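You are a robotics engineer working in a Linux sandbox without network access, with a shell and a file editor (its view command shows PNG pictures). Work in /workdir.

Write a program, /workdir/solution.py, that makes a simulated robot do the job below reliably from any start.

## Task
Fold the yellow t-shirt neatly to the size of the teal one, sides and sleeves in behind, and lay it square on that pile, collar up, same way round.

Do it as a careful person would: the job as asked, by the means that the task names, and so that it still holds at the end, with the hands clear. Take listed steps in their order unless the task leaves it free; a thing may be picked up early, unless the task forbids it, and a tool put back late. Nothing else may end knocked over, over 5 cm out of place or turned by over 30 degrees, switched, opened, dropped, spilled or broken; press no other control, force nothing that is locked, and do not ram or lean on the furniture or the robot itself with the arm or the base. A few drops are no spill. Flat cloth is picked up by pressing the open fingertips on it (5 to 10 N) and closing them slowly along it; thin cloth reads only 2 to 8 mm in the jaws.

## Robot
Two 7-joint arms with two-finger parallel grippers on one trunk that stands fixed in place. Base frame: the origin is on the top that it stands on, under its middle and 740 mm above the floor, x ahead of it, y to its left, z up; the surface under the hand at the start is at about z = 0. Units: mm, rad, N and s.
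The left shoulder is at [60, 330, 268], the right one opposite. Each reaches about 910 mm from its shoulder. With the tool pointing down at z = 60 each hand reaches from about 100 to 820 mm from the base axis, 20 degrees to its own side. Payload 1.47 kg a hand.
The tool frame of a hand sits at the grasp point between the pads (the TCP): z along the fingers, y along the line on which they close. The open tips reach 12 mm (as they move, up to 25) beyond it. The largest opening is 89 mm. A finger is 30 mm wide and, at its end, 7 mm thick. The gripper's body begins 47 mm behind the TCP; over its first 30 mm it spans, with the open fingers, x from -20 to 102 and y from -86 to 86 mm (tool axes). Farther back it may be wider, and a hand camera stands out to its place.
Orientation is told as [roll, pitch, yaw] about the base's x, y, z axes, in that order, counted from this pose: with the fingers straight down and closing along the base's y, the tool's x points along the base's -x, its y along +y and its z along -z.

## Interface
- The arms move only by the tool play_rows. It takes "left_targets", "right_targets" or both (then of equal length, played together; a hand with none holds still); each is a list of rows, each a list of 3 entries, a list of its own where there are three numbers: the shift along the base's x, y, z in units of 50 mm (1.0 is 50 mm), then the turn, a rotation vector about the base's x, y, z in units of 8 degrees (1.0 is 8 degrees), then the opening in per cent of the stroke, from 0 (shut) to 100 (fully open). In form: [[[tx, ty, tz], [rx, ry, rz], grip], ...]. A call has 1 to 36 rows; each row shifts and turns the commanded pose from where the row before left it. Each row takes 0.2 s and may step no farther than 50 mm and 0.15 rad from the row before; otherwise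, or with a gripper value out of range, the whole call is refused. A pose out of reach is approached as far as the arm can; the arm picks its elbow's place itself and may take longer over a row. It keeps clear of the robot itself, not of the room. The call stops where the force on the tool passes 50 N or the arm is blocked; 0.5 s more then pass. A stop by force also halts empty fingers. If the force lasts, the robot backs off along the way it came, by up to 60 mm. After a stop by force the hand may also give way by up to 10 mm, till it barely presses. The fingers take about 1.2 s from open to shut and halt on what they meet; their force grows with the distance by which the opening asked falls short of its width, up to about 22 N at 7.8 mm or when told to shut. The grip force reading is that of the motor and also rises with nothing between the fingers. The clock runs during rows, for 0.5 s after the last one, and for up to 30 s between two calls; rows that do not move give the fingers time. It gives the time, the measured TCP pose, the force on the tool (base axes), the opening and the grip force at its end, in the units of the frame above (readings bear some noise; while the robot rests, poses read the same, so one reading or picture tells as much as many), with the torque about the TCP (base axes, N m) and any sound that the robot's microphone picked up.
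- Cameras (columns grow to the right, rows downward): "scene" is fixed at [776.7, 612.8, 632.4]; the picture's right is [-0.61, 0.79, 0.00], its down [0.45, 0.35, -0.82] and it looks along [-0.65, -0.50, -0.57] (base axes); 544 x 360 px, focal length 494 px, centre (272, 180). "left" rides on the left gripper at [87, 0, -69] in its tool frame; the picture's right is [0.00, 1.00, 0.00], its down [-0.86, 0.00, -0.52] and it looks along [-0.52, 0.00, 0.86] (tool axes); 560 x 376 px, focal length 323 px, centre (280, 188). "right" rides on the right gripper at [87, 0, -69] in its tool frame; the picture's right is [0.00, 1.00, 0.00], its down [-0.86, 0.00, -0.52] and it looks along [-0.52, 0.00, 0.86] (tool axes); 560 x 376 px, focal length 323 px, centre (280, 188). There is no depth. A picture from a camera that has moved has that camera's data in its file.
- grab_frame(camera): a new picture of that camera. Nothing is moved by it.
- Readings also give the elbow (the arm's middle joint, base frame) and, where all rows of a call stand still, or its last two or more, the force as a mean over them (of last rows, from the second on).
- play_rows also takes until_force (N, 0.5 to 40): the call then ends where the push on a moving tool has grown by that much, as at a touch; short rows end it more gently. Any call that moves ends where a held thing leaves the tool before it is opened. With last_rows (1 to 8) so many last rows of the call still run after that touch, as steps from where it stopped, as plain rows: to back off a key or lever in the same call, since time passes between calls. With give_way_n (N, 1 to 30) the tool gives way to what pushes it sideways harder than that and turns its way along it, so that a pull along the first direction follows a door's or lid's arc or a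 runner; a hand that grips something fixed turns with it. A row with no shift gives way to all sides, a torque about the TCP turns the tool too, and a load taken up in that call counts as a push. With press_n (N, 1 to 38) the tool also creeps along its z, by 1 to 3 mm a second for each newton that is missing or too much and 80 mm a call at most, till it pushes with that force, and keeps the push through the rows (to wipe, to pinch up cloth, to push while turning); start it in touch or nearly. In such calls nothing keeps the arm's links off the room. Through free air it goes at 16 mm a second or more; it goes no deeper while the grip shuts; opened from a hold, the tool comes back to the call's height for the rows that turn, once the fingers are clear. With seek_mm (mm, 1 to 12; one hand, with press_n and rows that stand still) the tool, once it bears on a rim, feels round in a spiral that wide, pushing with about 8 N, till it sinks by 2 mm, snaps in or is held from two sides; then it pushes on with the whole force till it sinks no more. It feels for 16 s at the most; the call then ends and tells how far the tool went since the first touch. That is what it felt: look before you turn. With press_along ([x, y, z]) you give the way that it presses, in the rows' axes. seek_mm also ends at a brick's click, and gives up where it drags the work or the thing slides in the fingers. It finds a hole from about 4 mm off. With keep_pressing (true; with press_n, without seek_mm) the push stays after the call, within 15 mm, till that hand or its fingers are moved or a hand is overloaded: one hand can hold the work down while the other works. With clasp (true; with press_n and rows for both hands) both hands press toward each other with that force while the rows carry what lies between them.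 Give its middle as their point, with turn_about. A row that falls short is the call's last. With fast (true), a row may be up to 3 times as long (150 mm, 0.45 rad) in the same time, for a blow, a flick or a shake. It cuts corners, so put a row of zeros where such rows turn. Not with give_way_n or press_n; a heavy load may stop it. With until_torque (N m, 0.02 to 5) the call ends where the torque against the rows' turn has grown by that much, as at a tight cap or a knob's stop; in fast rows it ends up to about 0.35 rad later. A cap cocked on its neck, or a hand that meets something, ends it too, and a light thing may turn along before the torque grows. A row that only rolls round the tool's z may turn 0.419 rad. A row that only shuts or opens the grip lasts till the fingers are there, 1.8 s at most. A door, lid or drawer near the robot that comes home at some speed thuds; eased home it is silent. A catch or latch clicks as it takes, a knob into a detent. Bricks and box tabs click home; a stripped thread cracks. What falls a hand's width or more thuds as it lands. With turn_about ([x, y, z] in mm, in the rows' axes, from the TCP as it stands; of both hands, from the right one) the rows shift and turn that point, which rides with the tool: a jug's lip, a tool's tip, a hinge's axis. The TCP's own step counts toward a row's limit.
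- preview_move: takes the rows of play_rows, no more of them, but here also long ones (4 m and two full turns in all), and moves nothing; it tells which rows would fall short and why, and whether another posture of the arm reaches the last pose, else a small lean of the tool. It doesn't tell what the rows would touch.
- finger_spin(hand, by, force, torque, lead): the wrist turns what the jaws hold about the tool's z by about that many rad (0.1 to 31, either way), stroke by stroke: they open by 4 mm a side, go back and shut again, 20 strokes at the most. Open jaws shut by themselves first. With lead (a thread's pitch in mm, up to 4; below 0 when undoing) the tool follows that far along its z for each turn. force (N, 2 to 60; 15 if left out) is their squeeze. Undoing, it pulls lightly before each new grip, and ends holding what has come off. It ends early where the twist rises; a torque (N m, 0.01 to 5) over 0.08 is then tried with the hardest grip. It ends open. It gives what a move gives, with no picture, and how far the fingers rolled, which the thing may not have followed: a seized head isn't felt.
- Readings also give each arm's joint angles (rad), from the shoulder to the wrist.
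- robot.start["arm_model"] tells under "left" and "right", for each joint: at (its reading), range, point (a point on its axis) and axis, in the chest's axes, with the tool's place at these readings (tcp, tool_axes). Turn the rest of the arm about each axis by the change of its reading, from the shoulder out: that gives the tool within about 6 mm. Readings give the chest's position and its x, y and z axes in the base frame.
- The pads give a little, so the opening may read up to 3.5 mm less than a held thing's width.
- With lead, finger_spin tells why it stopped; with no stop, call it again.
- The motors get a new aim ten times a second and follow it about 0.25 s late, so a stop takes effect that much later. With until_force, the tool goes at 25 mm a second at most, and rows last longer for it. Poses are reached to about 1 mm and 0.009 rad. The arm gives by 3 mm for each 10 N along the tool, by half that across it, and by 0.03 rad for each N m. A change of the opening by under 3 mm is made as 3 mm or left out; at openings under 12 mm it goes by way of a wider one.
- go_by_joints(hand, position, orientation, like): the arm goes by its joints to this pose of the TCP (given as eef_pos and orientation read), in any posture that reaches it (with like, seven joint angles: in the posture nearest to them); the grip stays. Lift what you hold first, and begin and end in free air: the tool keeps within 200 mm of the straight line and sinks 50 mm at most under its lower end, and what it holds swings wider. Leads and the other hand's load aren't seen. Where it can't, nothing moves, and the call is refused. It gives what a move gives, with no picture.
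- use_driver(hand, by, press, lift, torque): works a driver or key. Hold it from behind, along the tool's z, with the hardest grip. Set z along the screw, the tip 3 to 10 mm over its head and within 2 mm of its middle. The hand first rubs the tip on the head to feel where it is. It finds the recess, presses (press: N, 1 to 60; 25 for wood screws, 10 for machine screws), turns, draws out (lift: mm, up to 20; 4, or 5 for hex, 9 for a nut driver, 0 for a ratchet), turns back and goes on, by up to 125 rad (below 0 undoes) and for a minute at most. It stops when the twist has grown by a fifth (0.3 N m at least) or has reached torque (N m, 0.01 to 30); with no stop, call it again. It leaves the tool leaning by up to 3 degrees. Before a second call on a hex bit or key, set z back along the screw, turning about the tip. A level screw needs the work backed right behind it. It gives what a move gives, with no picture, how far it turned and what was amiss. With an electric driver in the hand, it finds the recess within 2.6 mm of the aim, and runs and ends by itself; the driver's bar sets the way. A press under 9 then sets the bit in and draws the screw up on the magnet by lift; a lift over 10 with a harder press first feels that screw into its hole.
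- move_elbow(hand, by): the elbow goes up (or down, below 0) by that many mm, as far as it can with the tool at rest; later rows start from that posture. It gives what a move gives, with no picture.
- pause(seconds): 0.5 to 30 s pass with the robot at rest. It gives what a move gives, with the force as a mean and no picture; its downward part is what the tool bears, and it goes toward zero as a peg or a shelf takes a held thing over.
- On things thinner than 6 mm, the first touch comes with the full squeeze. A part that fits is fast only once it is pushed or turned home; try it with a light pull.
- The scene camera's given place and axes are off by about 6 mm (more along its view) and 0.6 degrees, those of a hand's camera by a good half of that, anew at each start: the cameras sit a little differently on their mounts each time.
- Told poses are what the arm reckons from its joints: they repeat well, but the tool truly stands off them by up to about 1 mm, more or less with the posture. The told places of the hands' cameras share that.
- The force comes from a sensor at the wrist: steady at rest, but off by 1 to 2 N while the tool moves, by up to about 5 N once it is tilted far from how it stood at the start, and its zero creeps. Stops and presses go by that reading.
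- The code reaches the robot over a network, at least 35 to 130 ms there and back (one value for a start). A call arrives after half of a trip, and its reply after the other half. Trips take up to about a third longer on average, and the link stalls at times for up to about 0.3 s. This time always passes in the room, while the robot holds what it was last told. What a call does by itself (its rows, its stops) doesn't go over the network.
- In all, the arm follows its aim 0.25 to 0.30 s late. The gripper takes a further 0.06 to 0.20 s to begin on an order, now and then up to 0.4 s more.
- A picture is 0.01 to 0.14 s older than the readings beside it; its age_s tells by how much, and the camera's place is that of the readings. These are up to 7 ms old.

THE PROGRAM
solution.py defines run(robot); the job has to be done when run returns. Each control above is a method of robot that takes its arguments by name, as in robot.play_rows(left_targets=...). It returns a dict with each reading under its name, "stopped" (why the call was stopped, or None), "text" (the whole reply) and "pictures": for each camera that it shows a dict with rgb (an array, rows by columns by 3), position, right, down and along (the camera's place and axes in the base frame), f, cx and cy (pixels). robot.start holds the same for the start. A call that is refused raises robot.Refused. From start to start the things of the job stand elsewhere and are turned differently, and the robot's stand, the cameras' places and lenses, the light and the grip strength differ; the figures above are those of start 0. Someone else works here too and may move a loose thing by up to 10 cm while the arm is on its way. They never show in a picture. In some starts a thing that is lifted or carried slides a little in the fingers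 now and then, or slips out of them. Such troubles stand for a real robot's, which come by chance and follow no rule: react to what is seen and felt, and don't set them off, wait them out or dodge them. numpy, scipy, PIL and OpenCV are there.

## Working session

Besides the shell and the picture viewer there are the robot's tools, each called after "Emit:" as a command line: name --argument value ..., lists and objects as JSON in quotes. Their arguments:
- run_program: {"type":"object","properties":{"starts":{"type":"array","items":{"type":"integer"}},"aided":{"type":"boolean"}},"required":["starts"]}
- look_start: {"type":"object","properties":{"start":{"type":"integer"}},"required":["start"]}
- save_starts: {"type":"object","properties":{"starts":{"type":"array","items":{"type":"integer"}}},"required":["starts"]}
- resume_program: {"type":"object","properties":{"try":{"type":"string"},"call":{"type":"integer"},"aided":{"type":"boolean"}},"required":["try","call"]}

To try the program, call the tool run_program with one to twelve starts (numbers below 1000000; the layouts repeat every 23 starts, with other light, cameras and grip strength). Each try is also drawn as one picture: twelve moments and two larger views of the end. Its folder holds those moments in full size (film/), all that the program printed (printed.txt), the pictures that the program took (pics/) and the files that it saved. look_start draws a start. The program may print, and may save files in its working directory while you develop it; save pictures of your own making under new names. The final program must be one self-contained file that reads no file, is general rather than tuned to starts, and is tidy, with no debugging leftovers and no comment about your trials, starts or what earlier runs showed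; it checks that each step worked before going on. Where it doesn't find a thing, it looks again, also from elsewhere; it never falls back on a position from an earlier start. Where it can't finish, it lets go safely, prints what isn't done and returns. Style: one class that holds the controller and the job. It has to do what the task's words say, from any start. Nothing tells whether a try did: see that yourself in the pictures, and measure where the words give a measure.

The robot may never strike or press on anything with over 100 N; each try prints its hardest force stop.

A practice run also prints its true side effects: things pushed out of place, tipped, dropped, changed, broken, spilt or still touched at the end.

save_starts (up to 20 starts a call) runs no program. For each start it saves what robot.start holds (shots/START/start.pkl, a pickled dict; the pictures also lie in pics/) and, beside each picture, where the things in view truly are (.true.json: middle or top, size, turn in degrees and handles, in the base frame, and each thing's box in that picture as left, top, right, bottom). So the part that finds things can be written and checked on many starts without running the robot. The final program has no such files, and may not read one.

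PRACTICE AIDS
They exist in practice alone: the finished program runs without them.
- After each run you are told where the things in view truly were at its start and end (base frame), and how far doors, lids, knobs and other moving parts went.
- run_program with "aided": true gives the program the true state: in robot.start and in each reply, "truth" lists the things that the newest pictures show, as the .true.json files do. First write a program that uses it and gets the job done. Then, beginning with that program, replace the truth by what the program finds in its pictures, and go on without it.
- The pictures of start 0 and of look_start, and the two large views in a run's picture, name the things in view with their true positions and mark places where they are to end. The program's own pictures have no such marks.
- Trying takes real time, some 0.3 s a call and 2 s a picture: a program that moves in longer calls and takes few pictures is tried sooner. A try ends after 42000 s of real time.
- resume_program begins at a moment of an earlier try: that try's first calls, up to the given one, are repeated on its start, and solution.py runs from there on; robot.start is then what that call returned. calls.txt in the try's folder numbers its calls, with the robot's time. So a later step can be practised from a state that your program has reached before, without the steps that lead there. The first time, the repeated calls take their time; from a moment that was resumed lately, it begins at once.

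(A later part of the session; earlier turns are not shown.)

View /tmp/s.png

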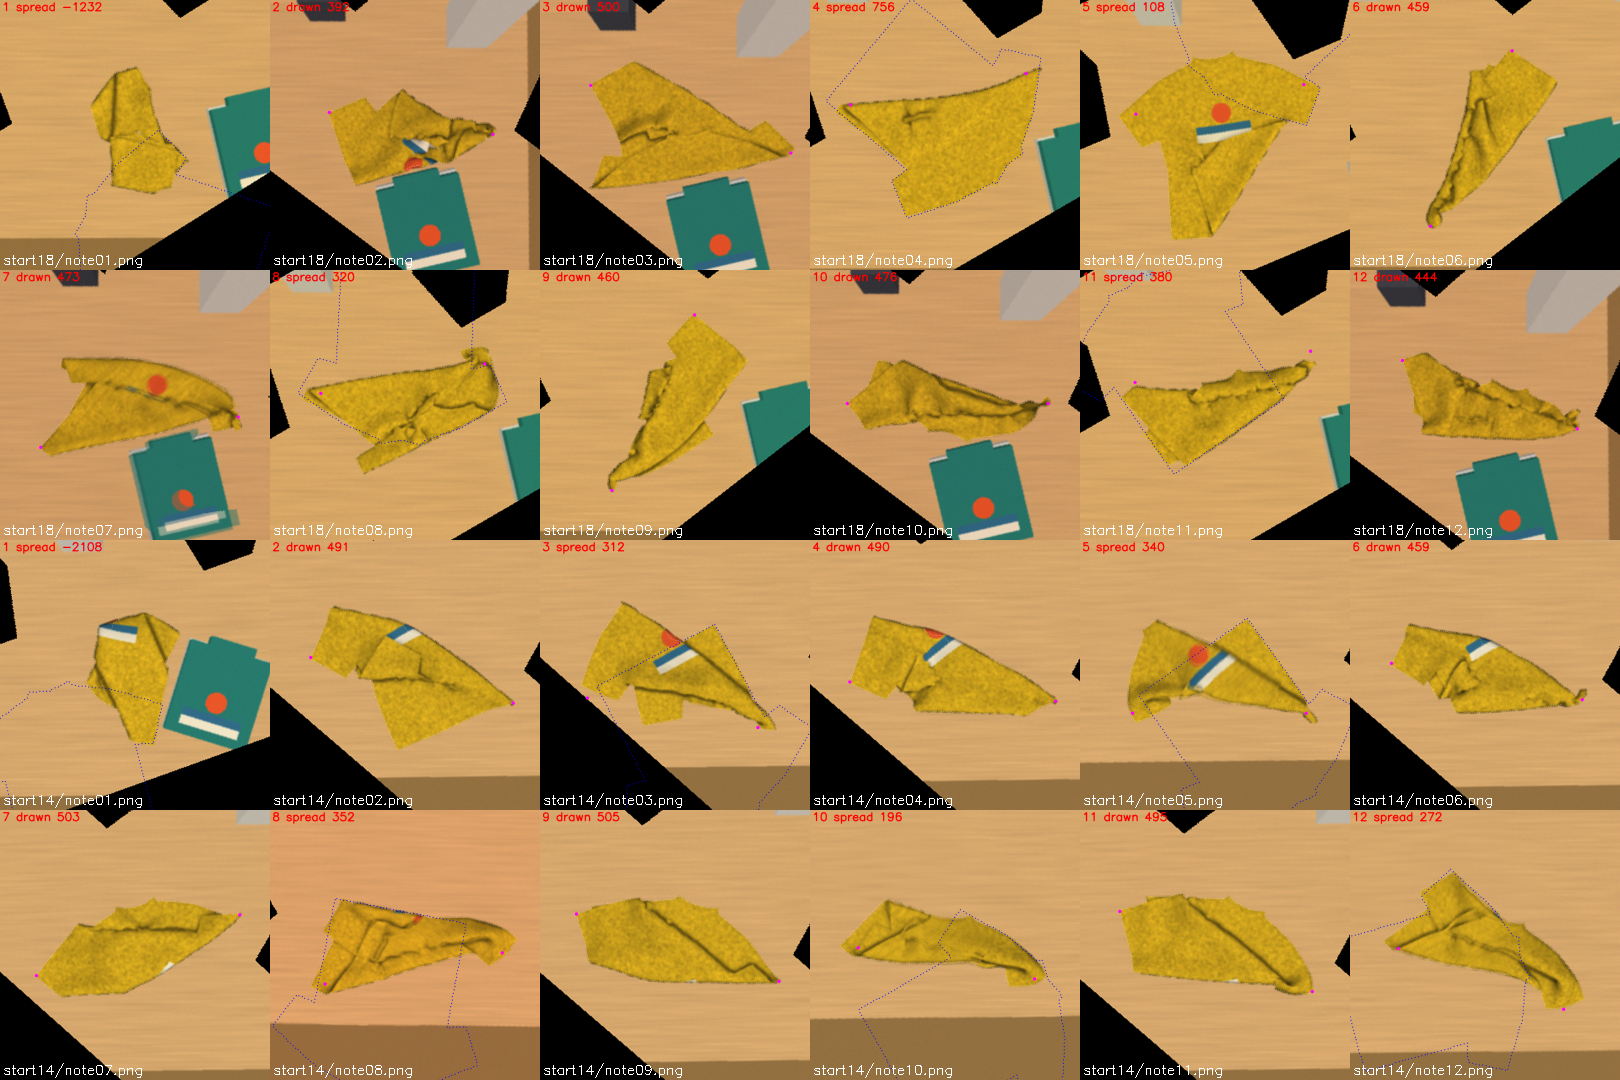

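Emit:
run_program --starts '[20,18,19,2,3,14,10,11,0,15,16,13]' --aided true

```text
start 20: the program ran to its end; ended at 531 s after 351 calls; force stops 0; side effects: none; picture: runs/008_start20/film.png
truly, at the start (base frame, mm): yellow t-shirt middle [456.0, -63.0, 26.0], its own corners (two of the hem, then the upper outer ends) [[437.0, -59.0, 1.0], [479.0, -111.0, 1.0], [505.0, -144.0, 5.0], [380.0, 1.0, 1.0]], the middle of its top edge [472.0, -177.0, 1.0], 24% lying open; folded teal t-shirt middle [392.0, 281.0, 31.0], turned 68.0 degrees; folded white t-shirt middle [398.0, 284.0, 10.0], turned 66.0 degrees
truly, at the end (base frame, mm): yellow t-shirt middle [477.0, -24.0, 5.0], its own corners (two of the hem, then the upper outer ends) [[257.0, -165.0, 2.0], [256.0, 121.0, 9.0], [544.0, 145.0, 1.0], [552.0, -207.0, 1.0]], the middle of its top edge [674.0, -24.0, 2.0], 92% lying open; folded teal t-shirt middle [392.0, 281.0, 31.0], turned 68.0 degrees; folded white t-shirt middle [398.0, 284.0, 10.0], turned 66.0 degrees
EXC TimeoutError()

start 18: the program ran to its end; ended at 541 s after 458 calls; force stops 0; side effects: dried tee is still touched; picture: runs/008_start18/film.png
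truly, at the start (base frame, mm): yellow t-shirt middle [494.0, -40.0, 26.0], its own corners (two of the hem, then the upper outer ends) [[476.0, -35.0, 1.0], [516.0, -89.0, 1.0], [541.0, -122.0, 5.0], [421.0, 26.0, 1.0]], the middle of its top edge [507.0, -154.0, 1.0], 24% lying open; folded teal t-shirt middle [511.0, 227.0, 31.0], turned 103.0 degrees; folded white t-shirt middle [509.0, 229.0, 10.0], turned 100.0 degrees
truly, at the end (base frame, mm): yellow t-shirt middle [463.0, -70.0, 4.0], its own corners (two of the hem, then the upper outer ends) [[662.0, 77.0, 2.0], [658.0, -201.0, 16.0], [373.0, -219.0, 1.0], [365.0, 86.0, 1.0]], the middle of its top edge [265.0, -74.0, 2.0], 91% lying open; folded teal t-shirt middle [511.0, 227.0, 31.0], turned 103.0 degrees; folded white t-shirt middle [509.0, 229.0, 10.0], turned 100.0 degrees
EXC TimeoutError()

start 19: the program ran to its end; ended at 464 s after 311 calls; force stops 0; side effects: dried tee is still touched; picture: runs/008_start19/film.png
truly, at the start (base frame, mm): yellow t-shirt middle [467.0, -49.0, 26.0], its own corners (two of the hem, then the upper outer ends) [[450.0, -43.0, 1.0], [485.0, -99.0, 1.0], [507.0, -135.0, 5.0], [400.0, 23.0, 1.0]], the middle of its top edge [470.0, -164.0, 1.0], 24% lying open; folded teal t-shirt middle [349.0, 222.0, 31.0], turned 83.0 degrees; folded white t-shirt middle [352.0, 237.0, 10.0], turned 81.0 degrees
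truly, at the end (base frame, mm): yellow t-shirt middle [488.0, -47.0, 5.0], its own corners (two of the hem, then the upper outer ends) [[310.0, -211.0, 10.0], [274.0, 58.0, 13.0], [558.0, 113.0, 1.0], [589.0, -244.0, 10.0]], the middle of its top edge [685.0, -24.0, 2.0], 91% lying open; folded teal t-shirt middle [333.0, 240.0, 31.0], turned 89.0 degrees; folded white t-shirt middle [346.0, 242.0, 10.0], turned 84.0 degrees
EXC TimeoutError()

start 2: the program ran to its end; ended at 504 s after 331 calls; force stops 0; side effects: dried tee is still touched; picture: runs/008_start2/film.png
truly, at the start (base frame, mm): yellow t-shirt middle [199.0, 34.0, 26.0], its own corners (two of the hem, then the upper outer ends) [[215.0, 23.0, 1.0], [198.0, 88.0, 1.0], [187.0, 129.0, 5.0], [242.0, -55.0, 1.0]], the middle of its top edge [231.0, 145.0, 1.0], 24% lying open; folded teal t-shirt middle [312.0, -186.0, 31.0], turned -68.0 degrees
truly, at the end (base frame, mm): yellow t-shirt middle [296.0, 118.0, 10.0], its own corners (two of the hem, then the upper outer ends) [[425.0, 265.0, 5.0], [456.0, 172.0, 2.0], [337.0, 1.0, 14.0], [340.0, 47.0, 1.0]], the middle of its top edge [167.0, -2.0, 5.0], 44% lying open; folded teal t-shirt middle [312.0, -186.0, 31.0], turned -68.0 degrees; folded white t-shirt middle [314.0, -194.0, 10.0], turned -71.0 degrees
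EXC TimeoutError()

start 3: the program ran to its end; ended at 544 s after 359 calls; force stops 1, the hardest at 50 N; side effects: dried tee is still touched; picture: runs/008_start3/film.png
truly, at the start (base frame, mm): yellow t-shirt middle [225.0, 75.0, 26.0], its own corners (two of the hem, then the upper outer ends) [[243.0, 69.0, 1.0], [207.0, 125.0, 1.0], [183.0, 161.0, 5.0], [294.0, 4.0, 1.0]], the middle of its top edge [220.0, 190.0, 1.0], 24% lying open; folded teal t-shirt middle [304.0, -201.0, 31.0], turned -64.0 degrees; folded white t-shirt middle [306.0, -212.0, 10.0], turned -66.0 degrees
truly, at the end (base frame, mm): yellow t-shirt middle [439.0, -17.0, 13.0], its own corners (two of the hem, then the upper outer ends) [[542.0, -251.0, 22.0], [431.0, -63.0, 2.0], [381.0, 132.0, 6.0], [380.0, -20.0, 1.0]], the middle of its top edge [405.0, 154.0, 22.0], 34% lying open; folded white t-shirt middle [280.0, -228.0, 10.0], turned -61.0 degrees; folded teal t-shirt middle [269.0, -197.0, 31.0], turned -61.0 degrees
Trying again: stopped in row 2 (right hand): the force on the tool passed its limit at 50 N (the readings are from after the stop); the commanded pose is now the measured one.
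Trying again: the fingers caught no cloth.
Trying again: the fingers caught no cloth.
Trying again: the fingers caught no cloth.
EXC TimeoutError()

start 14: the program ran to its end; ended at 596 s after 538 calls; force stops 0; side effects: dried tee is still touched; picture: runs/008_start14/film.png
truly, at the start (base frame, mm): yellow t-shirt middle [407.0, 448.0, 26.0], its own corners (two of the hem, then the upper outer ends) [[390.0, 458.0, 1.0], [413.0, 395.0, 1.0], [429.0, 356.0, 5.0], [355.0, 532.0, 1.0]], the middle of its top edge [387.0, 335.0, 1.0], 24% lying open; folded teal t-shirt middle [443.0, 637.0, 31.0], turned 72.0 degrees; folded white t-shirt middle [448.0, 643.0, 10.0], turned 69.0 degrees
truly, at the end (base frame, mm): yellow t-shirt middle [499.0, -36.0, 9.0], its own corners (two of the hem, then the upper outer ends) [[598.0, 184.0, 1.0], [412.0, 61.0, 29.0], [479.0, -223.0, 25.0], [365.0, 51.0, 4.0]], the middle of its top edge [457.0, -196.0, 5.0], 48% lying open
Trying again: stopped in row 3 (left hand): the arm was blocked (upper arm on the robot's body); the commanded pose is now the measured one.
Trying again: stopped in row 1 (left hand): the arm was blocked; the commanded pose is now the measured one.
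Trying again: stopped in row 2 (left hand): the arm was blocked; the commanded pose is now the measured one.
Trying again: stopped in row 1 (left hand): the arm was blocked; the commanded pose is now the measured one.
EXC TimeoutError()

start 10: the program ran to its end; ended at 509 s after 332 calls; force stops 0; side effects: none; picture: runs/008_start10/film.png
truly, at the start (base frame, mm): yellow t-shirt middle [514.0, 243.0, 26.0], its own corners (two of the hem, then the upper outer ends) [[507.0, 261.0, 1.0], [488.0, 196.0, 1.0], [477.0, 156.0, 5.0], [522.0, 342.0, 1.0]], the middle of its top edge [430.0, 164.0, 1.0], 24% lying open; folded teal t-shirt middle [758.0, 391.0, 31.0], turned 48.0 degrees; folded white t-shirt middle [763.0, 396.0, 10.0], turned 45.0 degrees
truly, at the end (base frame, mm): yellow t-shirt middle [360.0, 131.0, 6.0], its own corners (two of the hem, then the upper outer ends) [[459.0, -69.0, 17.0], [604.0, 186.0, 13.0], [344.0, 399.0, 16.0], [180.0, -30.0, 7.0]], the middle of its top edge [329.0, 159.0, 19.0], 76% lying open; folded teal t-shirt middle [758.0, 391.0, 31.0], turned 48.0 degrees
Trying again: the fingers caught no cloth.
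EXC TimeoutError()

start 11: the program ran to its end; ended at 629 s after 389 calls; force stops 0; side effects: dried tee is still touched; picture: runs/008_start11/film.png
truly, at the start (base frame, mm): yellow t-shirt middle [298.0, 454.0, 26.0], its own corners (two of the hem, then the upper outer ends) [[284.0, 467.0, 1.0], [293.0, 400.0, 1.0], [299.0, 359.0, 5.0], [266.0, 547.0, 1.0]], the middle of its top edge [253.0, 348.0, 1.0], 24% lying open; folded teal t-shirt middle [393.0, 777.0, 31.0], turned 86.0 degrees; folded white t-shirt middle [395.0, 790.0, 10.0], turned 83.0 degrees
truly, at the end (base frame, mm): yellow t-shirt middle [369.0, 11.0, 4.0], its own corners (two of the hem, then the upper outer ends) [[173.0, -123.0, 3.0], [158.0, 111.0, 13.0], [473.0, 187.0, 14.0], [482.0, -222.0, 1.0]], the middle of its top edge [562.0, 21.0, 2.0], 92% lying open
Trying again: the fingers caught no cloth.
EXC TimeoutError()

start 0: the program ran to its end; ended at 551 s after 371 calls; force stops 0; side effects: dried tee is still touched; picture: runs/008_start0/film.png
truly, at the start (base frame, mm): yellow t-shirt middle [306.0, 346.0, 26.0], its own corners (two of the hem, then the upper outer ends) [[287.0, 344.0, 1.0], [342.0, 306.0, 1.0], [377.0, 283.0, 5.0], [215.0, 384.0, 1.0]], the middle of its top edge [355.0, 241.0, 1.0], 24% lying open; folded teal t-shirt middle [184.0, 638.0, 31.0], turned 84.0 degrees; folded white t-shirt middle [187.0, 651.0, 10.0], turned 82.0 degrees
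truly, at the end (base frame, mm): yellow t-shirt middle [377.0, 6.0, 4.0], its own corners (two of the hem, then the upper outer ends) [[158.0, -148.0, 2.0], [161.0, 133.0, 15.0], [490.0, 208.0, 17.0], [508.0, -172.0, 18.0]], the middle of its top edge [575.0, 13.0, 2.0], 95% lying open
Trying again: no clear way for the arms.
Trying again: no clear way for the arms.
Trying again: no clear way for the arms.
EXC TimeoutError()

start 15: the program ran to its end; ended at 514 s after 338 calls; force stops 0; side effects: none; picture: runs/008_start15/film.png
truly, at the start (base frame, mm): yellow t-shirt middle [483.0, 151.0, 26.0], its own corners (two of the hem, then the upper outer ends) [[480.0, 169.0, 1.0], [448.0, 111.0, 1.0], [428.0, 74.0, 5.0], [512.0, 245.0, 1.0]], the middle of its top edge [385.0, 91.0, 1.0], 24% lying open; folded teal t-shirt middle [652.0, 505.0, 31.0], turned 50.0 degrees; folded white t-shirt middle [654.0, 510.0, 10.0], turned 47.0 degrees
truly, at the end (base frame, mm): yellow t-shirt middle [320.0, 98.0, 8.0], its own corners (two of the hem, then the upper outer ends) [[353.0, 362.0, 26.0], [496.0, 130.0, 2.0], [283.0, -116.0, 2.0], [415.0, 112.0, 17.0]], the middle of its top edge [270.0, -63.0, 2.0], 52% lying open; folded teal t-shirt middle [652.0, 505.0, 31.0], turned 50.0 degrees; folded white t-shirt middle [654.0, 510.0, 10.0], turned 47.0 degrees
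EXC TimeoutError()

start 16: the program ran to its end; ended at 510 s after 345 calls; force stops 0; side effects: none; picture: runs/008_start16/film.png
truly, at the start (base frame, mm): yellow t-shirt middle [521.0, 102.0, 26.0], its own corners (two of the hem, then the upper outer ends) [[511.0, 118.0, 1.0], [503.0, 52.0, 1.0], [499.0, 10.0, 5.0], [513.0, 201.0, 1.0]], the middle of its top edge [452.0, 11.0, 1.0], 24% lying open
truly, at the end (base frame, mm): yellow t-shirt middle [410.0, 12.0, 13.0], its own corners (two of the hem, then the upper outer ends) [[505.0, 263.0, 4.0], [475.0, 66.0, 1.0], [296.0, -191.0, 7.0], [395.0, 37.0, 1.0]], the middle of its top edge [403.0, -112.0, 2.0], 42% lying open; folded white t-shirt middle [717.0, 225.0, 10.0], turned 53.0 degrees; folded teal t-shirt middle [743.0, 221.0, 31.0], turned 57.0 degrees
EXC TimeoutError()

start 13: the program ran to its end; ended at 514 s after 330 calls; force stops 0; side effects: dried tee is still touched; picture: runs/008_start13/film.png
truly, at the start (base frame, mm): yellow t-shirt middle [498.0, 171.0, 26.0], its own corners (two of the hem, then the upper outer ends) [[488.0, 186.0, 1.0], [481.0, 120.0, 1.0], [477.0, 78.0, 5.0], [488.0, 269.0, 1.0]], the middle of its top edge [430.0, 78.0, 1.0], 24% lying open
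truly, at the end (base frame, mm): yellow t-shirt middle [386.0, -33.0, 12.0], its own corners (two of the hem, then the upper outer ends) [[388.0, -286.0, 19.0], [326.0, -104.0, 2.0], [424.0, 208.0, 3.0], [392.0, -33.0, 1.0]], the middle of its top edge [361.0, 88.0, 2.0], 41% lying open
EXC TimeoutError()
```

```bash
cd /workdir/runs && for s in 20 18 19 2 3 14 10 11 0 15 16 13; do echo "== $s"; awk '/^  #[0-9]+ \[/{t=$2} /^NOTE/{print t, $0}' 008_start$s/log.txt | sed -e 's/ends=.*//' -e 's/\.0//g' | cut -c1-120; done
```

```text
== 20
[74|23.5] NOTE 1 spread score=-2048 hems=[0, 0] sleeves=[0, 0] front=0 flat=0 
[808|56.4] NOTE 2 drawn score=450.76 
[1297|86.5] NOTE 3 drawn score=480.73 
[2305|126.5] NOTE 4 spread score=348 hems=[0, 0] sleeves=[0, 0] front=0 flat=0 
[2928|159.3] NOTE 5 drawn score=5053 
[3822|196.9] NOTE 6 spread score=476 hems=[0, 1] sleeves=[0, 1] front=0 flat=0 
[4453|227.3] NOTE 7 drawn score=490.6 
[5442|265.6] NOTE 8 spread score=500 hems=[0, 1] sleeves=[0, 1] front=0 flat=0 
[6236|299.1] NOTE 9 drawn score=483.15 
[7376|336.1] NOTE 10 spread score=596 hems=[0, 1] sleeves=[1, 1] front=0 flat=0 
[8123|373.9] NOTE 11 spread score=772 hems=[1, 1] sleeves=[1, 1] front=0 flat=0 
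[8805|410.5] NOTE 12 spread score=680 hems=[1, 1] sleeves=[1, 0] front=0 flat=1 
[9384|449.7] NOTE 13 spread score=676 hems=[1, 1] sleeves=[0, 1] front=0 flat=1 
[10102|487.9] NOTE 14 spread score=416 hems=[1, 1] sleeves=[0, 0] front=0 flat=0 
[10786|526.2] NOTE 15 spread score=384 hems=[0, 0] sleeves=[0, 0] front=0 flat=0 
[10807|530.5] NOTE 16 end 
== 18
[151|35.7] NOTE 1 spread score=-1516 hems=[0, 0] sleeves=[0, 0] front=0 flat=0 
[844|68.1] NOTE 2 drawn score=435.15 
[1476|99.2] NOTE 3 drawn score=503.55 
[2300|137.7] NOTE 4 spread score=708 hems=[1, 0] sleeves=[1, 1] front=1 flat=0 
[3034|173.2] NOTE 5 spread score=840 hems=[1, 1] sleeves=[1, 1] front=0 flat=0 
[3782|211.6] NOTE 6 spread score=580 hems=[1, 1] sleeves=[0, 0] front=0 flat=0 
[4512|249.8] NOTE 7 spread score=520 hems=[1, 1] sleeves=[0, 0] front=0 flat=0 
[5439|289.1] NOTE 8 spread score=352 hems=[0, 0] sleeves=[0, 0] front=0 flat=0 
[6299|324] NOTE 9 drawn score=515.62 
[7532|365] NOTE 10 spread score=636 hems=[1, 0] sleeves=[1, 1] front=1 flat=0 
[8429|403.4] NOTE 11 spread score=820 hems=[1, 1] sleeves=[1, 1] front=0 flat=0 
[9097|442.5] NOTE 12 spread score=516 hems=[1, 1] sleeves=[0, 0] front=0 flat=0 
[9748|481.1] NOTE 13 spread score=504 hems=[1, 1] sleeves=[0, 0] front=0 flat=0 
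[10405|517.9] NOTE 14 spread score=496 hems=[1, 1] sleeves=[0, 0] front=0 flat=0 
[10965|540.6] NOTE 15 end 
== 19
[70|22.4] NOTE 1 spread score=-1892 hems=[0, 0] sleeves=[0, 0] front=0 flat=0 
[774|56] NOTE 2 drawn score=450.11 
[1289|88] NOTE 3 drawn score=501.62 
[2331|126.6] NOTE 4 spread score=332 hems=[0, 0] sleeves=[0, 0] front=0 flat=0 
[2981|159] NOTE 5 drawn score=515.43 
[3818|193.2] NOTE 6 spread score=380 hems=[0, 0] sleeves=[0, 0] front=0 flat=0 
[4652|225.1] NOTE 7 drawn score=483.69 
[5682|261.5] NOTE 8 spread score=508 hems=[1, 1] sleeves=[1, 0] front=0 flat=0 
[6881|297.8] NOTE 9 spread score=52 hems=[0, 0] sleeves=[0, 0] front=0 flat=0 
[7618|328.1] NOTE 10 drawn score=512.77 
[8478|363.6] NOTE 11 spread score=740 hems=[0, 1] sleeves=[1, 1] front=0 flat=0 
[9326|400.3] NOTE 12 spread score=752 hems=[1, 1] sleeves=[1, 1] front=0 flat=0 
[10122|438.3] NOTE 13 spread score=448 hems=[1, 1] sleeves=[1, 1] front=0 flat=0 
[10862|463.9] NOTE 14 end 
== 2
[69|22.5] NOTE 1 spread score=-2864 hems=[0, 0] sleeves=[0, 0] front=0 flat=0 
[764|57.6] NOTE 2 drawn score=437.17 
[1358|92.9] NOTE 3 drawn score=479.32 
[2492|134.2] NOTE 4 spread score=340 hems=[0, 0] sleeves=[0, 0] front=0 flat=0 
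[3146|167] NOTE 5 drawn score=479.37 
[4009|205.9] NOTE 6 spread score=336 hems=[0, 0] sleeves=[0, 0] front=0 flat=0 
[4696|239.3] NOTE 7 drawn score=479.12 
[5635|276.6] NOTE 8 spread score=320 hems=[0, 0] sleeves=[0, 0] front=0 flat=0 
[6576|311.2] NOTE 9 drawn score=474.8 
[7716|350] NOTE 10 spread score=356 hems=[0, 0] sleeves=[0, 0] front=0 flat=0 
[8323|384.2] NOTE 11 drawn score=480.52 
[9116|420.1] NOTE 12 spread score=324 hems=[0, 0] sleeves=[0, 0] front=0 flat=0 
[9673|453.1] NOTE 13 drawn score=471.14 
[10755|492.6] NOTE 14 spread score=324 hems=[0, 0] sleeves=[0, 0] front=0 flat=0 
[11024|503.6] NOTE 15 end 
== 3
[69|22.1] NOTE 1 spread score=-2856 hems=[0, 0] sleeves=[0, 0] front=0 flat=0 
[893|57.7] NOTE 2 drawn score=438.32 
[1705|89.3] NOTE 3 drawn score=4894 
[2525|127.3] NOTE 4 spread score=724 hems=[0, 1] sleeves=[1, 1] front=0 flat=0 
[3379|163.7] NOTE 5 spread score=836 hems=[1, 1] sleeves=[1, 1] front=0 flat=0 
[4134|201.3] NOTE 6 spread score=88 hems=[0, 0] sleeves=[0, 0] front=0 flat=0 
[4789|233.9] NOTE 7 drawn score=495.26 
[4847|243.2] NOTE 8 hitch stopped in row 2 (right hand): the force on the tool passed its limit at 50 N (the readings ar
[4927|260.8] NOTE 9 spread score=-2012 hems=[0, 0] sleeves=[0, 0] front=0 flat=0 
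[5531|293.6] NOTE 10 drawn score=502.71 
[5821|308.3] NOTE 11 hitch the fingers caught no cloth 
[6227|329] NOTE 12 spread score=-2080 hems=[0, 0] sleeves=[0, 0] front=0 flat=0 
[7024|361.8] NOTE 13 drawn score=500.25 
[7969|394.8] NOTE 14 spread score=448 hems=[1, 0] sleeves=[1, 0] front=1 flat=0 
[8688|431.3] NOTE 15 drawn score=467.69 
[8938|444] NOTE 16 hitch the fingers caught no cloth 
[9196|463.8] NOTE 17 spread score=-2368 hems=[0, 0] sleeves=[0, 0] front=0 flat=0 
[9843|495.4] NOTE 18 drawn score=468.63 
[10131|506.8] NOTE 19 hitch the fingers caught no cloth 
[10393|522] NOTE 20 spread score=-1272 hems=[0, 0] sleeves=[0, 0] front=0 flat=0 
[10961|544.4] NOTE 21 end 
== 14
[148|33.3] NOTE 1 spread score=-2164 hems=[0, 0] sleeves=[0, 0] front=0 flat=0 
[888|64.6] NOTE 2 drawn score=446.4 
[1586|101.2] NOTE 3 drawn score=465.19 
[2462|138.9] NOTE 4 spread score=324 hems=[0, 0] sleeves=[0, 0] front=0 flat=0 
[3002|175.4] NOTE 5 drawn score=476.39 
[3816|209.7] NOTE 6 spread score=372 hems=[0, 0] sleeves=[0, 0] front=0 flat=0 
[4424|243] NOTE 7 drawn score=481.26 
[5451|279.9] NOTE 8 spread score=368 hems=[0, 0] sleeves=[0, 0] front=0 flat=0 
[6244|313] NOTE 9 drawn score=464.16 
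[7231|347.1] NOTE 10 drawn score=477.52 
[7357|357.9] NOTE 11 hitch stopped in row 3 (left hand): the arm was blocked (upper arm on the robot's body); the comman
[7498|371.1] NOTE 12 spread score=-2052 hems=[0, 0] sleeves=[0, 0] front=0 flat=0 
[7536|380.5] NOTE 13 hitch stopped in row 1 (left hand): the arm was blocked; the commanded pose is now the measured one
[7578|392.2] NOTE 14 spread score=-2060 hems=[0, 0] sleeves=[0, 0] front=0 flat=0 
[7620|402.2] NOTE 15 hitch stopped in row 2 (left hand): the arm was blocked; the commanded pose is now the measured one
[7670|418.3] NOTE 16 spread score=-2052 hems=[0, 0] sleeves=[0, 0] front=0 flat=0 
[7714|429.9] NOTE 17 hitch stopped in row 1 (left hand): the arm was blocked; the commanded pose is now the measured one
[7769|445.4] NOTE 18 spread score=-2048 hems=[0, 0] sleeves=[0, 0] front=0 flat=0 
[8424|478.8] NOTE 19 drawn score=482.19 
[9169|515.2] NOTE 20 spread score=372 hems=[0, 0] sleeves=[0, 0] front=0 flat=0 
[9819|547] NOTE 21 drawn score=475.67 
[10648|584.9] NOTE 22 spread score=208 hems=[0, 0] sleeves=[0, 0] front=0 flat=0 
[10882|596.3] NOTE 23 end 
== 10
[70|23.5] NOTE 1 spread score=-2656 hems=[0, 0] sleeves=[0, 0] front=0 flat=0 
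[764|55] NOTE 2 drawn score=464.36 
[1453|91.2] NOTE 3 drawn score=473.13 
[1713|103.2] NOTE 4 hitch the fingers caught no cloth 
[1932|119.2] NOTE 5 spread score=-1912 hems=[0, 0] sleeves=[0, 0] front=0 flat=0 
[2622|153.3] NOTE 6 drawn score=482.59 
[3528|190] NOTE 7 spread score=240 hems=[0, 0] sleeves=[0, 0] front=0 flat=0 
[4130|226.6] NOTE 8 drawn score=493.76 
[5198|266.6] NOTE 9 spread score=396 hems=[0, 0] sleeves=[0, 0] front=0 flat=0 
[5941|302.5] NOTE 10 drawn score=481.34 
[7187|338.9] NOTE 11 spread score=348 hems=[0, 0] sleeves=[0, 0] front=0 flat=0 
[7809|371.9] NOTE 12 drawn score=472.72 
[8626|408.6] NOTE 13 spread score=480 hems=[0, 1] sleeves=[0, 1] front=0 flat=0 
[9228|443.1] NOTE 14 drawn score=492.66 
[10043|480.2] NOTE 15 spread score=680 hems=[0, 1] sleeves=[1, 1] front=0 flat=0 
[10845|509.2] NOTE 16 end 
== 11
[69|24.1] NOTE 1 spread score=-2400 hems=[0, 0] sleeves=[0, 0] front=0 flat=0 
[799|57.8] NOTE 2 drawn score=421.99 
[1503|93.1] NOTE 3 drawn score=416.14 
[2116|128.9] NOTE 4 drawn score=461.92 
[2784|165.4] NOTE 5 spread score=312 hems=[0, 0] sleeves=[0, 0] front=0 flat=0 
[3390|200.4] NOTE 6 drawn score=441.73 
[3953|236.5] NOTE 7 drawn score=390.89 
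[4702|275.8] NOTE 8 drawn score=424.64 
[5505|316.9] NOTE 9 spread score=92 hems=[0, 0] sleeves=[0, 0] front=0 flat=0 
[6245|352.1] NOTE 10 drawn score=457.35 
[6948|386.6] NOTE 11 drawn score=464.36 
[7791|424.1] NOTE 12 spread score=688 hems=[1, 1] sleeves=[1, 1] front=0 flat=0 
[8502|465.6] NOTE 13 spread score=396 hems=[0, 0] sleeves=[0, 0] front=0 flat=0 
[8609|477.6] NOTE 14 hitch the fingers caught no cloth 
[8689|492.8] NOTE 15 spread score=660 hems=[1, 1] sleeves=[0, 0] front=1 flat=1 
[9341|535.2] NOTE 16 spread score=428 hems=[1, 1] sleeves=[0, 0] front=0 flat=0 
[10062|575.5] NOTE 17 spread score=508 hems=[1, 1] sleeves=[0, 1] front=0 flat=0 
[10722|614.5] NOTE 18 spread score=628 hems=[1, 1] sleeves=[0, 1] front=0 flat=1 
[10956|629.3] NOTE 19 end 
== 0
[71|23.9] NOTE 1 spread score=-2172 hems=[0, 0] sleeves=[0, 0] front=0 flat=0 
[742|57.5] NOTE 2 drawn score=469.94 
[1627|95.2] NOTE 3 spread score=772 hems=[1, 1] sleeves=[0, 1] front=1 flat=0 
[2262|130.9] NOTE 4 drawn score=482.29 
[3006|166.3] NOTE 5 spread score=544 hems=[1, 1] sleeves=[0, 0] front=0 flat=0 
[3851|208.3] NOTE 6 spread score=192 hems=[0, 0] sleeves=[0, 0] front=0 flat=0 
[4391|244] NOTE 7 drawn score=483.65 
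[5327|288] NOTE 8 spread score=504 hems=[1, 0] sleeves=[1, 1] front=0 flat=0 
[6313|330.8] NOTE 9 spread score=760 hems=[1, 1] sleeves=[1, 1] front=1 flat=0 
[7258|370.1] NOTE 10 spread score=432 hems=[1, 1] sleeves=[0, 0] front=0 flat=0 
[8006|410.7] NOTE 11 spread score=564 hems=[1, 1] sleeves=[0, 0] front=0 flat=0 
[8753|455] NOTE 12 spread score=600 hems=[1, 1] sleeves=[0, 0] front=0 flat=0 
[9391|498.7] NOTE 13 spread score=600 hems=[1, 1] sleeves=[0, 0] front=0 flat=0 
[10272|532.7] NOTE 14 hitch no clear way for the arms 
[10462|539.4] NOTE 15 hitch no clear way for the arms 
[10683|545.9] NOTE 16 hitch no clear way for the arms 
[10849|550.8] NOTE 17 end 
== 15
[66|23.5] NOTE 1 spread score=-1824 hems=[0, 0] sleeves=[0, 0] front=0 flat=0 
[706|53] NOTE 2 drawn score=442.76 
[1462|88] NOTE 3 drawn score=452.63 
[2355|124.7] NOTE 4 spread score=376 hems=[0, 0] sleeves=[0, 0] front=0 flat=0 
[2943|159.6] NOTE 5 drawn score=4743 
[3772|195.1] NOTE 6 spread score=240 hems=[0, 0] sleeves=[0, 0] front=0 flat=0 
[4403|232.1] NOTE 7 drawn score=474.81 
[5454|270.2] NOTE 8 spread score=300 hems=[0, 0] sleeves=[0, 0] front=0 flat=0 
[6197|301.6] NOTE 9 drawn score=487.13 
[7328|340.2] NOTE 10 spread score=304 hems=[0, 0] sleeves=[0, 0] front=0 flat=0 
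[7928|371.8] NOTE 11 drawn score=484.63 
[8792|410.4] NOTE 12 spread score=452 hems=[1, 1] sleeves=[0, 0] front=0 flat=0 
[9380|446.5] NOTE 13 spread score=312 hems=[0, 0] sleeves=[0, 0] front=0 flat=0 
[9984|479.8] NOTE 14 drawn score=484.21 
[10814|513.3] NOTE 15 end 
== 16
[68|21.5] NOTE 1 spread score=-1520 hems=[0, 0] sleeves=[0, 0] front=0 flat=0 
[743|50] NOTE 2 drawn score=442.76 
[1456|85.8] NOTE 3 drawn score=474.11 
[2361|119.8] NOTE 4 spread score=256 hems=[0, 0] sleeves=[0, 0] front=0 flat=0 
[2968|149.4] NOTE 5 drawn score=464.99 
[3709|185.1] NOTE 6 drawn score=495.67 
[4464|223.8] NOTE 7 spread score=572 hems=[1, 0] sleeves=[1, 1] front=1 flat=0 
[5468|262.4] NOTE 8 spread score=776 hems=[1, 1] sleeves=[1, 1] front=1 flat=0 
[6464|303.9] NOTE 9 spread score=624 hems=[1, 1] sleeves=[0, 1] front=0 flat=0 
[7421|340.1] NOTE 10 spread score=576 hems=[1, 1] sleeves=[0, 0] front=0 flat=0 
[8124|378.8] NOTE 11 spread score=512 hems=[1, 1] sleeves=[0, 0] front=0 flat=0 
[8908|416] NOTE 12 spread score=524 hems=[1, 1] sleeves=[0, 0] front=0 flat=0 
[9525|450.2] NOTE 13 spread score=512 hems=[1, 1] sleeves=[0, 0] front=0 flat=0 
[10266|484.6] NOTE 14 spread score=484 hems=[0, 1] sleeves=[0, 0] front=0 flat=0 
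[10836|510.1] NOTE 15 end 
== 13
[66|23.3] NOTE 1 spread score=-2288 hems=[0, 0] sleeves=[0, 0] front=0 flat=0 
[720|53] NOTE 2 drawn score=458.15 
[1288|89.3] NOTE 3 drawn score=4962 
[2365|124.7] NOTE 4 spread score=376 hems=[0, 0] sleeves=[0, 0] front=0 flat=0 
[2931|161.2] NOTE 5 drawn score=515.59 
[3878|200.3] NOTE 6 spread score=340 hems=[0, 0] sleeves=[0, 0] front=0 flat=0 
[4580|237.1] NOTE 7 drawn score=5013 
[5508|275.7] NOTE 8 spread score=572 hems=[0, 1] sleeves=[0, 1] front=0 flat=0 
[6276|311] NOTE 9 drawn score=5168 
[7367|344.4] NOTE 10 spread score=376 hems=[0, 0] sleeves=[0, 0] front=0 flat=0 
[7970|379] NOTE 11 drawn score=509.33 
[8917|417.6] NOTE 12 spread score=368 hems=[0, 0] sleeves=[0, 0] front=0 flat=0 
[9424|453.3] NOTE 13 drawn score=514.88 
[10303|491.1] NOTE 14 spread score=584 hems=[0, 1] sleeves=[0, 1] front=0 flat=0 
[10812|514.3] NOTE 15 end 
```

```bash
cd /workdir/runs && cat ../sheet.py; ls 008_start20 | tr '\n' ' '
```

```text
import sys, cv2, numpy as np
def sheet(files, out, cols=4, w=480):
    ims=[]
    for f in files:
        im=cv2.imread(f); im=cv2.resize(im,(w,int(im.shape[0]*w/im.shape[1])),interpolation=cv2.INTER_AREA)
        cv2.putText(im,'/'.join(f.split('/')[-2:])[-28:],(3,im.shape[0]-6),0,.45,(255,255,255),1); ims.append(im)
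    h=max(i.shape[0] for i in ims); ims=[np.pad(i,((0,h-i.shape[0]),(0,0),(0,0))) for i in ims]
    cols=min(cols,len(ims)); ims+=[ims[0]*0]*(-len(ims)%cols)
    cv2.imwrite(out,np.vstack([np.hstack(ims[i:i+cols]) for i in range(0,len(ims),cols)]))
if __name__=='__main__': sheet(sys.argv[3:],'/tmp/s.png',int(sys.argv[1]),int(sys.argv[2]))
calls.txt film film.png log.txt note01.png note02.png note03.png note04.png note05.png note06.png note07.png note08.png note09.png note10.png note11.png note12.png note13.png note14.png note15.png note16.png pics printed.txt scene029_held.jpg scene031_held.jpg scene034_free.jpg scene051_held.jpg scene053_held.jpg scene056_free.jpg scene073_held.jpg scene075_held.jpg scene077_held.jpg scene080_free.jpg scene100_held.jpg scene102_held.jpg scene105_free.jpg scene122_held.jpg scene124_held.jpg scene126_held.jpg scene129_free.jpg scene149_held.jpg scene151_held.jpg scene154_free.jpg scene171_held.jpg scene173_held.jpg scene175_held.jpg scene178_free.jpg scene198_held.jpg scene200_held.jpg scene203_free.jpg scene220_held.jpg scene222_held.jpg scene224_held.jpg scene227_free.jpg scene244_held.jpg scene246_held.jpg scene248_held.jpg scene251_free.jpg scene273_held.jpg scene276_free.jpg scene295_held.jpg scene298_free.jpg scene317_held.jpg scene320_free.jpg scene339_held.jpg scene342_free.jpg solution.py view01.npz view02.npz view03.npz view04.npz view05.npz view06.npz view07.npz view08.npz view09.npz view10.npz view11.npz view12.npz view13.npz view14.npz view15.npz view16.npz 
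```

```bash
cd /workdir/runs && python3 ../sheet.py 6 320 008_start20/note0[2-9].png 008_start20/note1[0-5].png 008_start18/note0[3-8].png 008_start18/note1[1-4].png && cp /tmp/s.png /tmp/a.png && python3 ../sheet.py 6 320 008_start2/note0[1-9].png 008_start2/note1[0-2].png 008_start13/note0[2-9].png 008_start13/note1[0-3].png && cp /tmp/s.png /tmp/b.png
```

```text
(no output)
```

View /tmp/a.png

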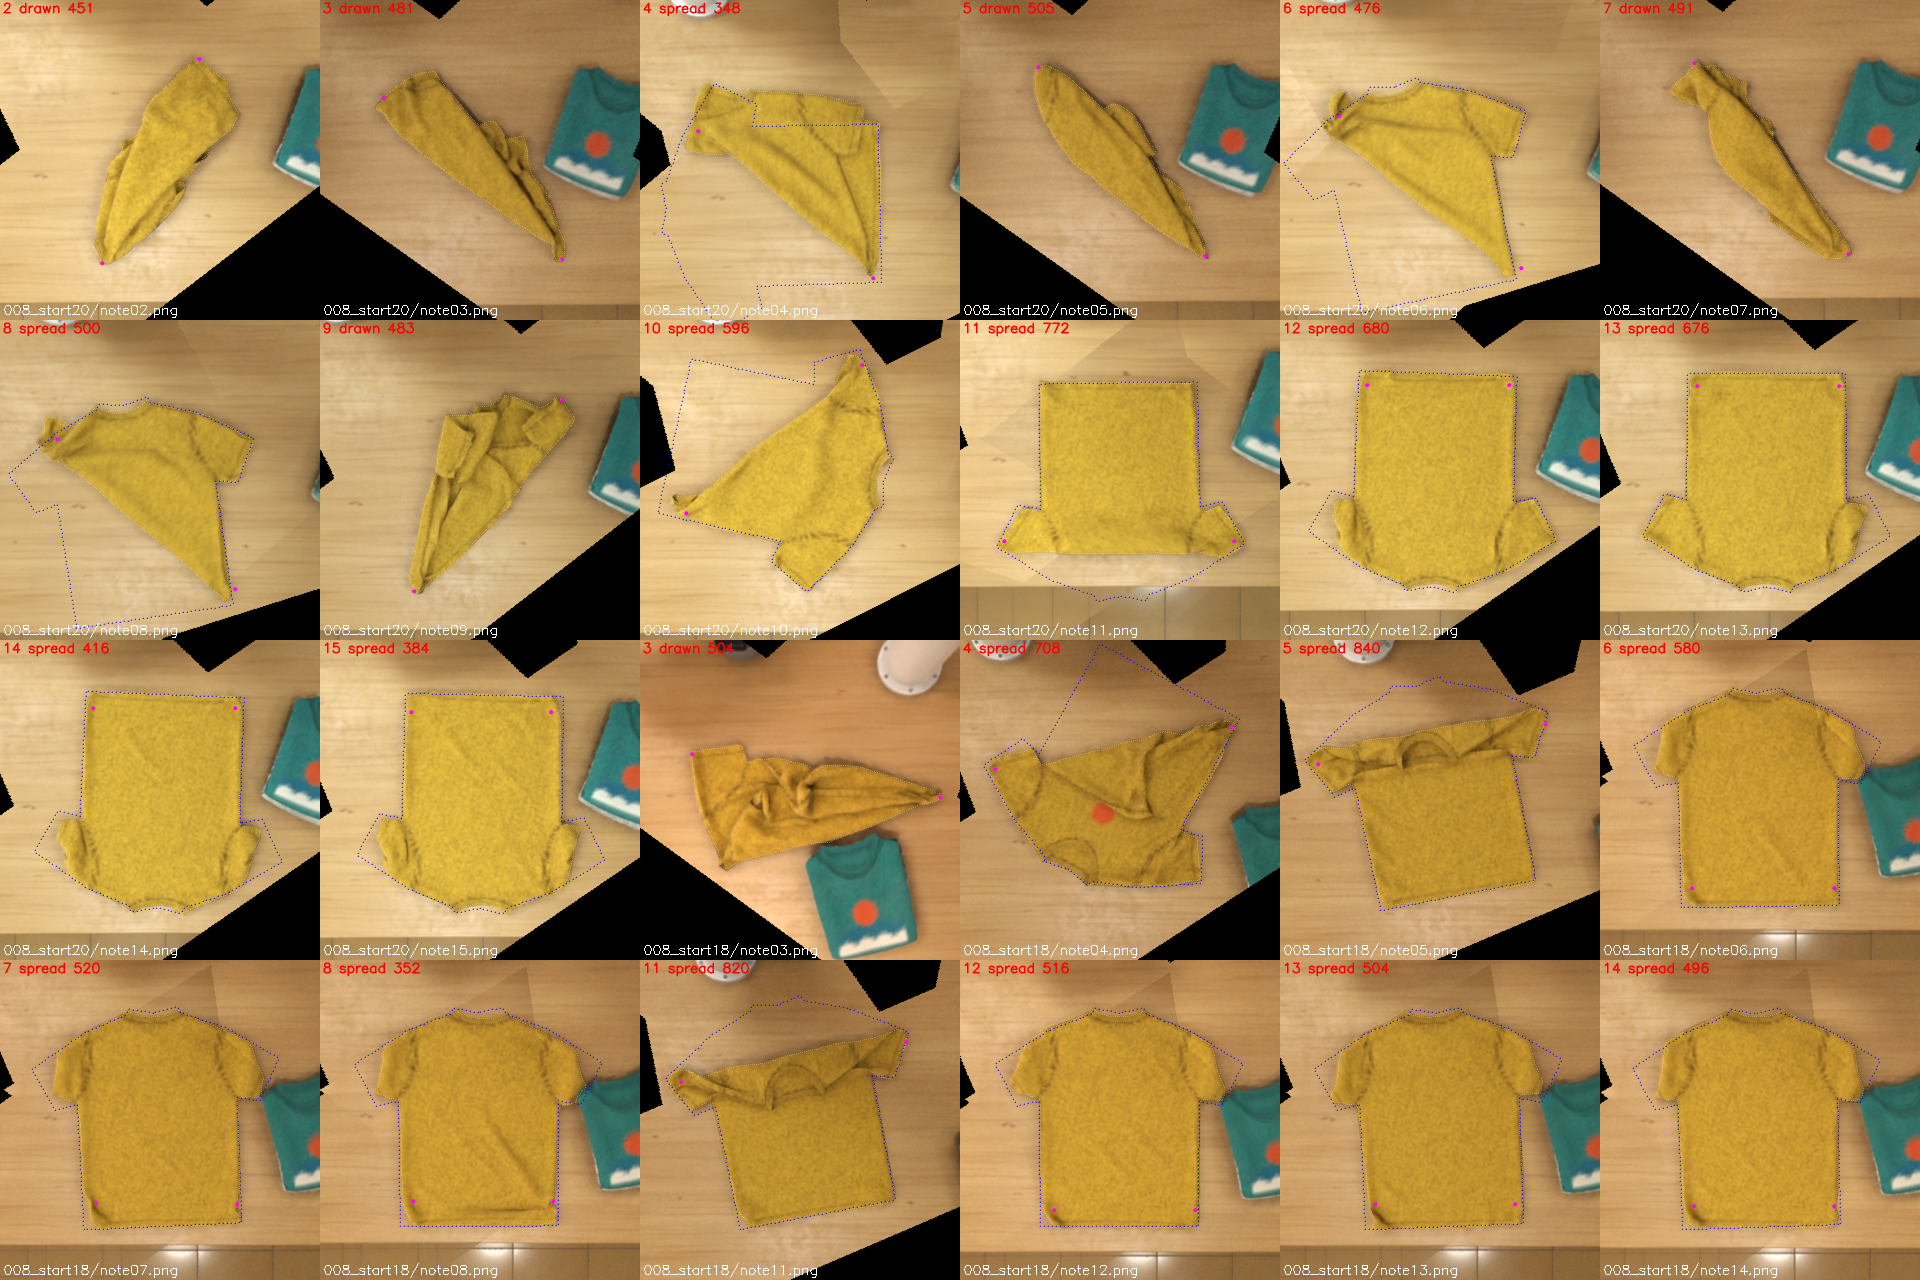

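View /tmp/b.png

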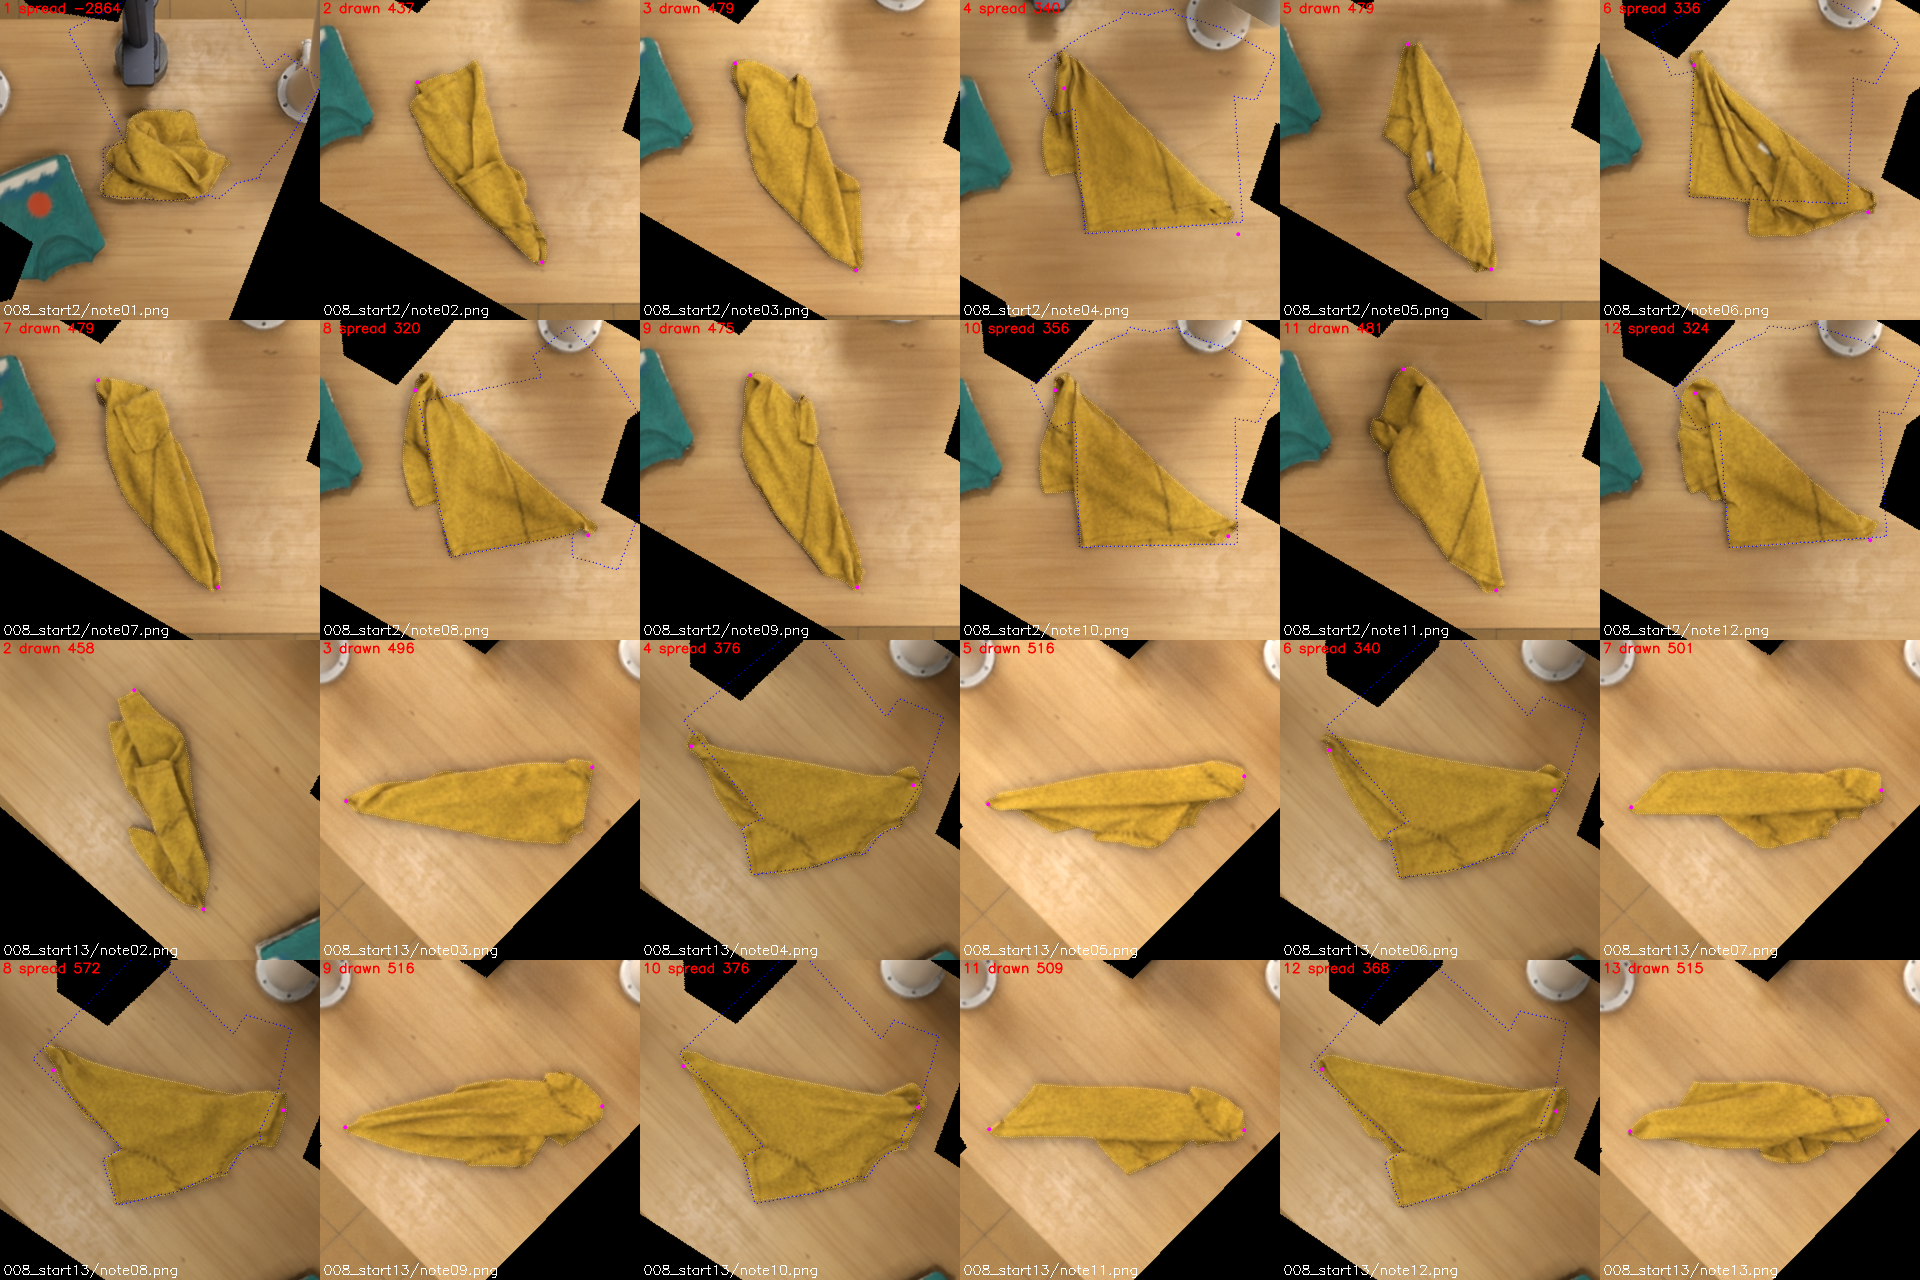

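```bash
cd /workdir/runs && f() { for s in "$@"; do grep "^NOTE .* spread" 008_start$s/log.txt | awk -v s=$s '{split($4,a,"="); if (a[2]>-500) printf "008_start%s/note%02d.png\n", s, $2}'; done; }; f 19 3 14 10 | wc -l; f 11 0 15 16 | wc -l; python3 ../sheet.py 6 320 $(f 19 3 14 10) && cp /tmp/s.png /tmp/a.png && python3 ../sheet.py 7 280 $(f 11 0 15 16) && cp /tmp/s.png /tmp/b.png
```

```text
21
32
```

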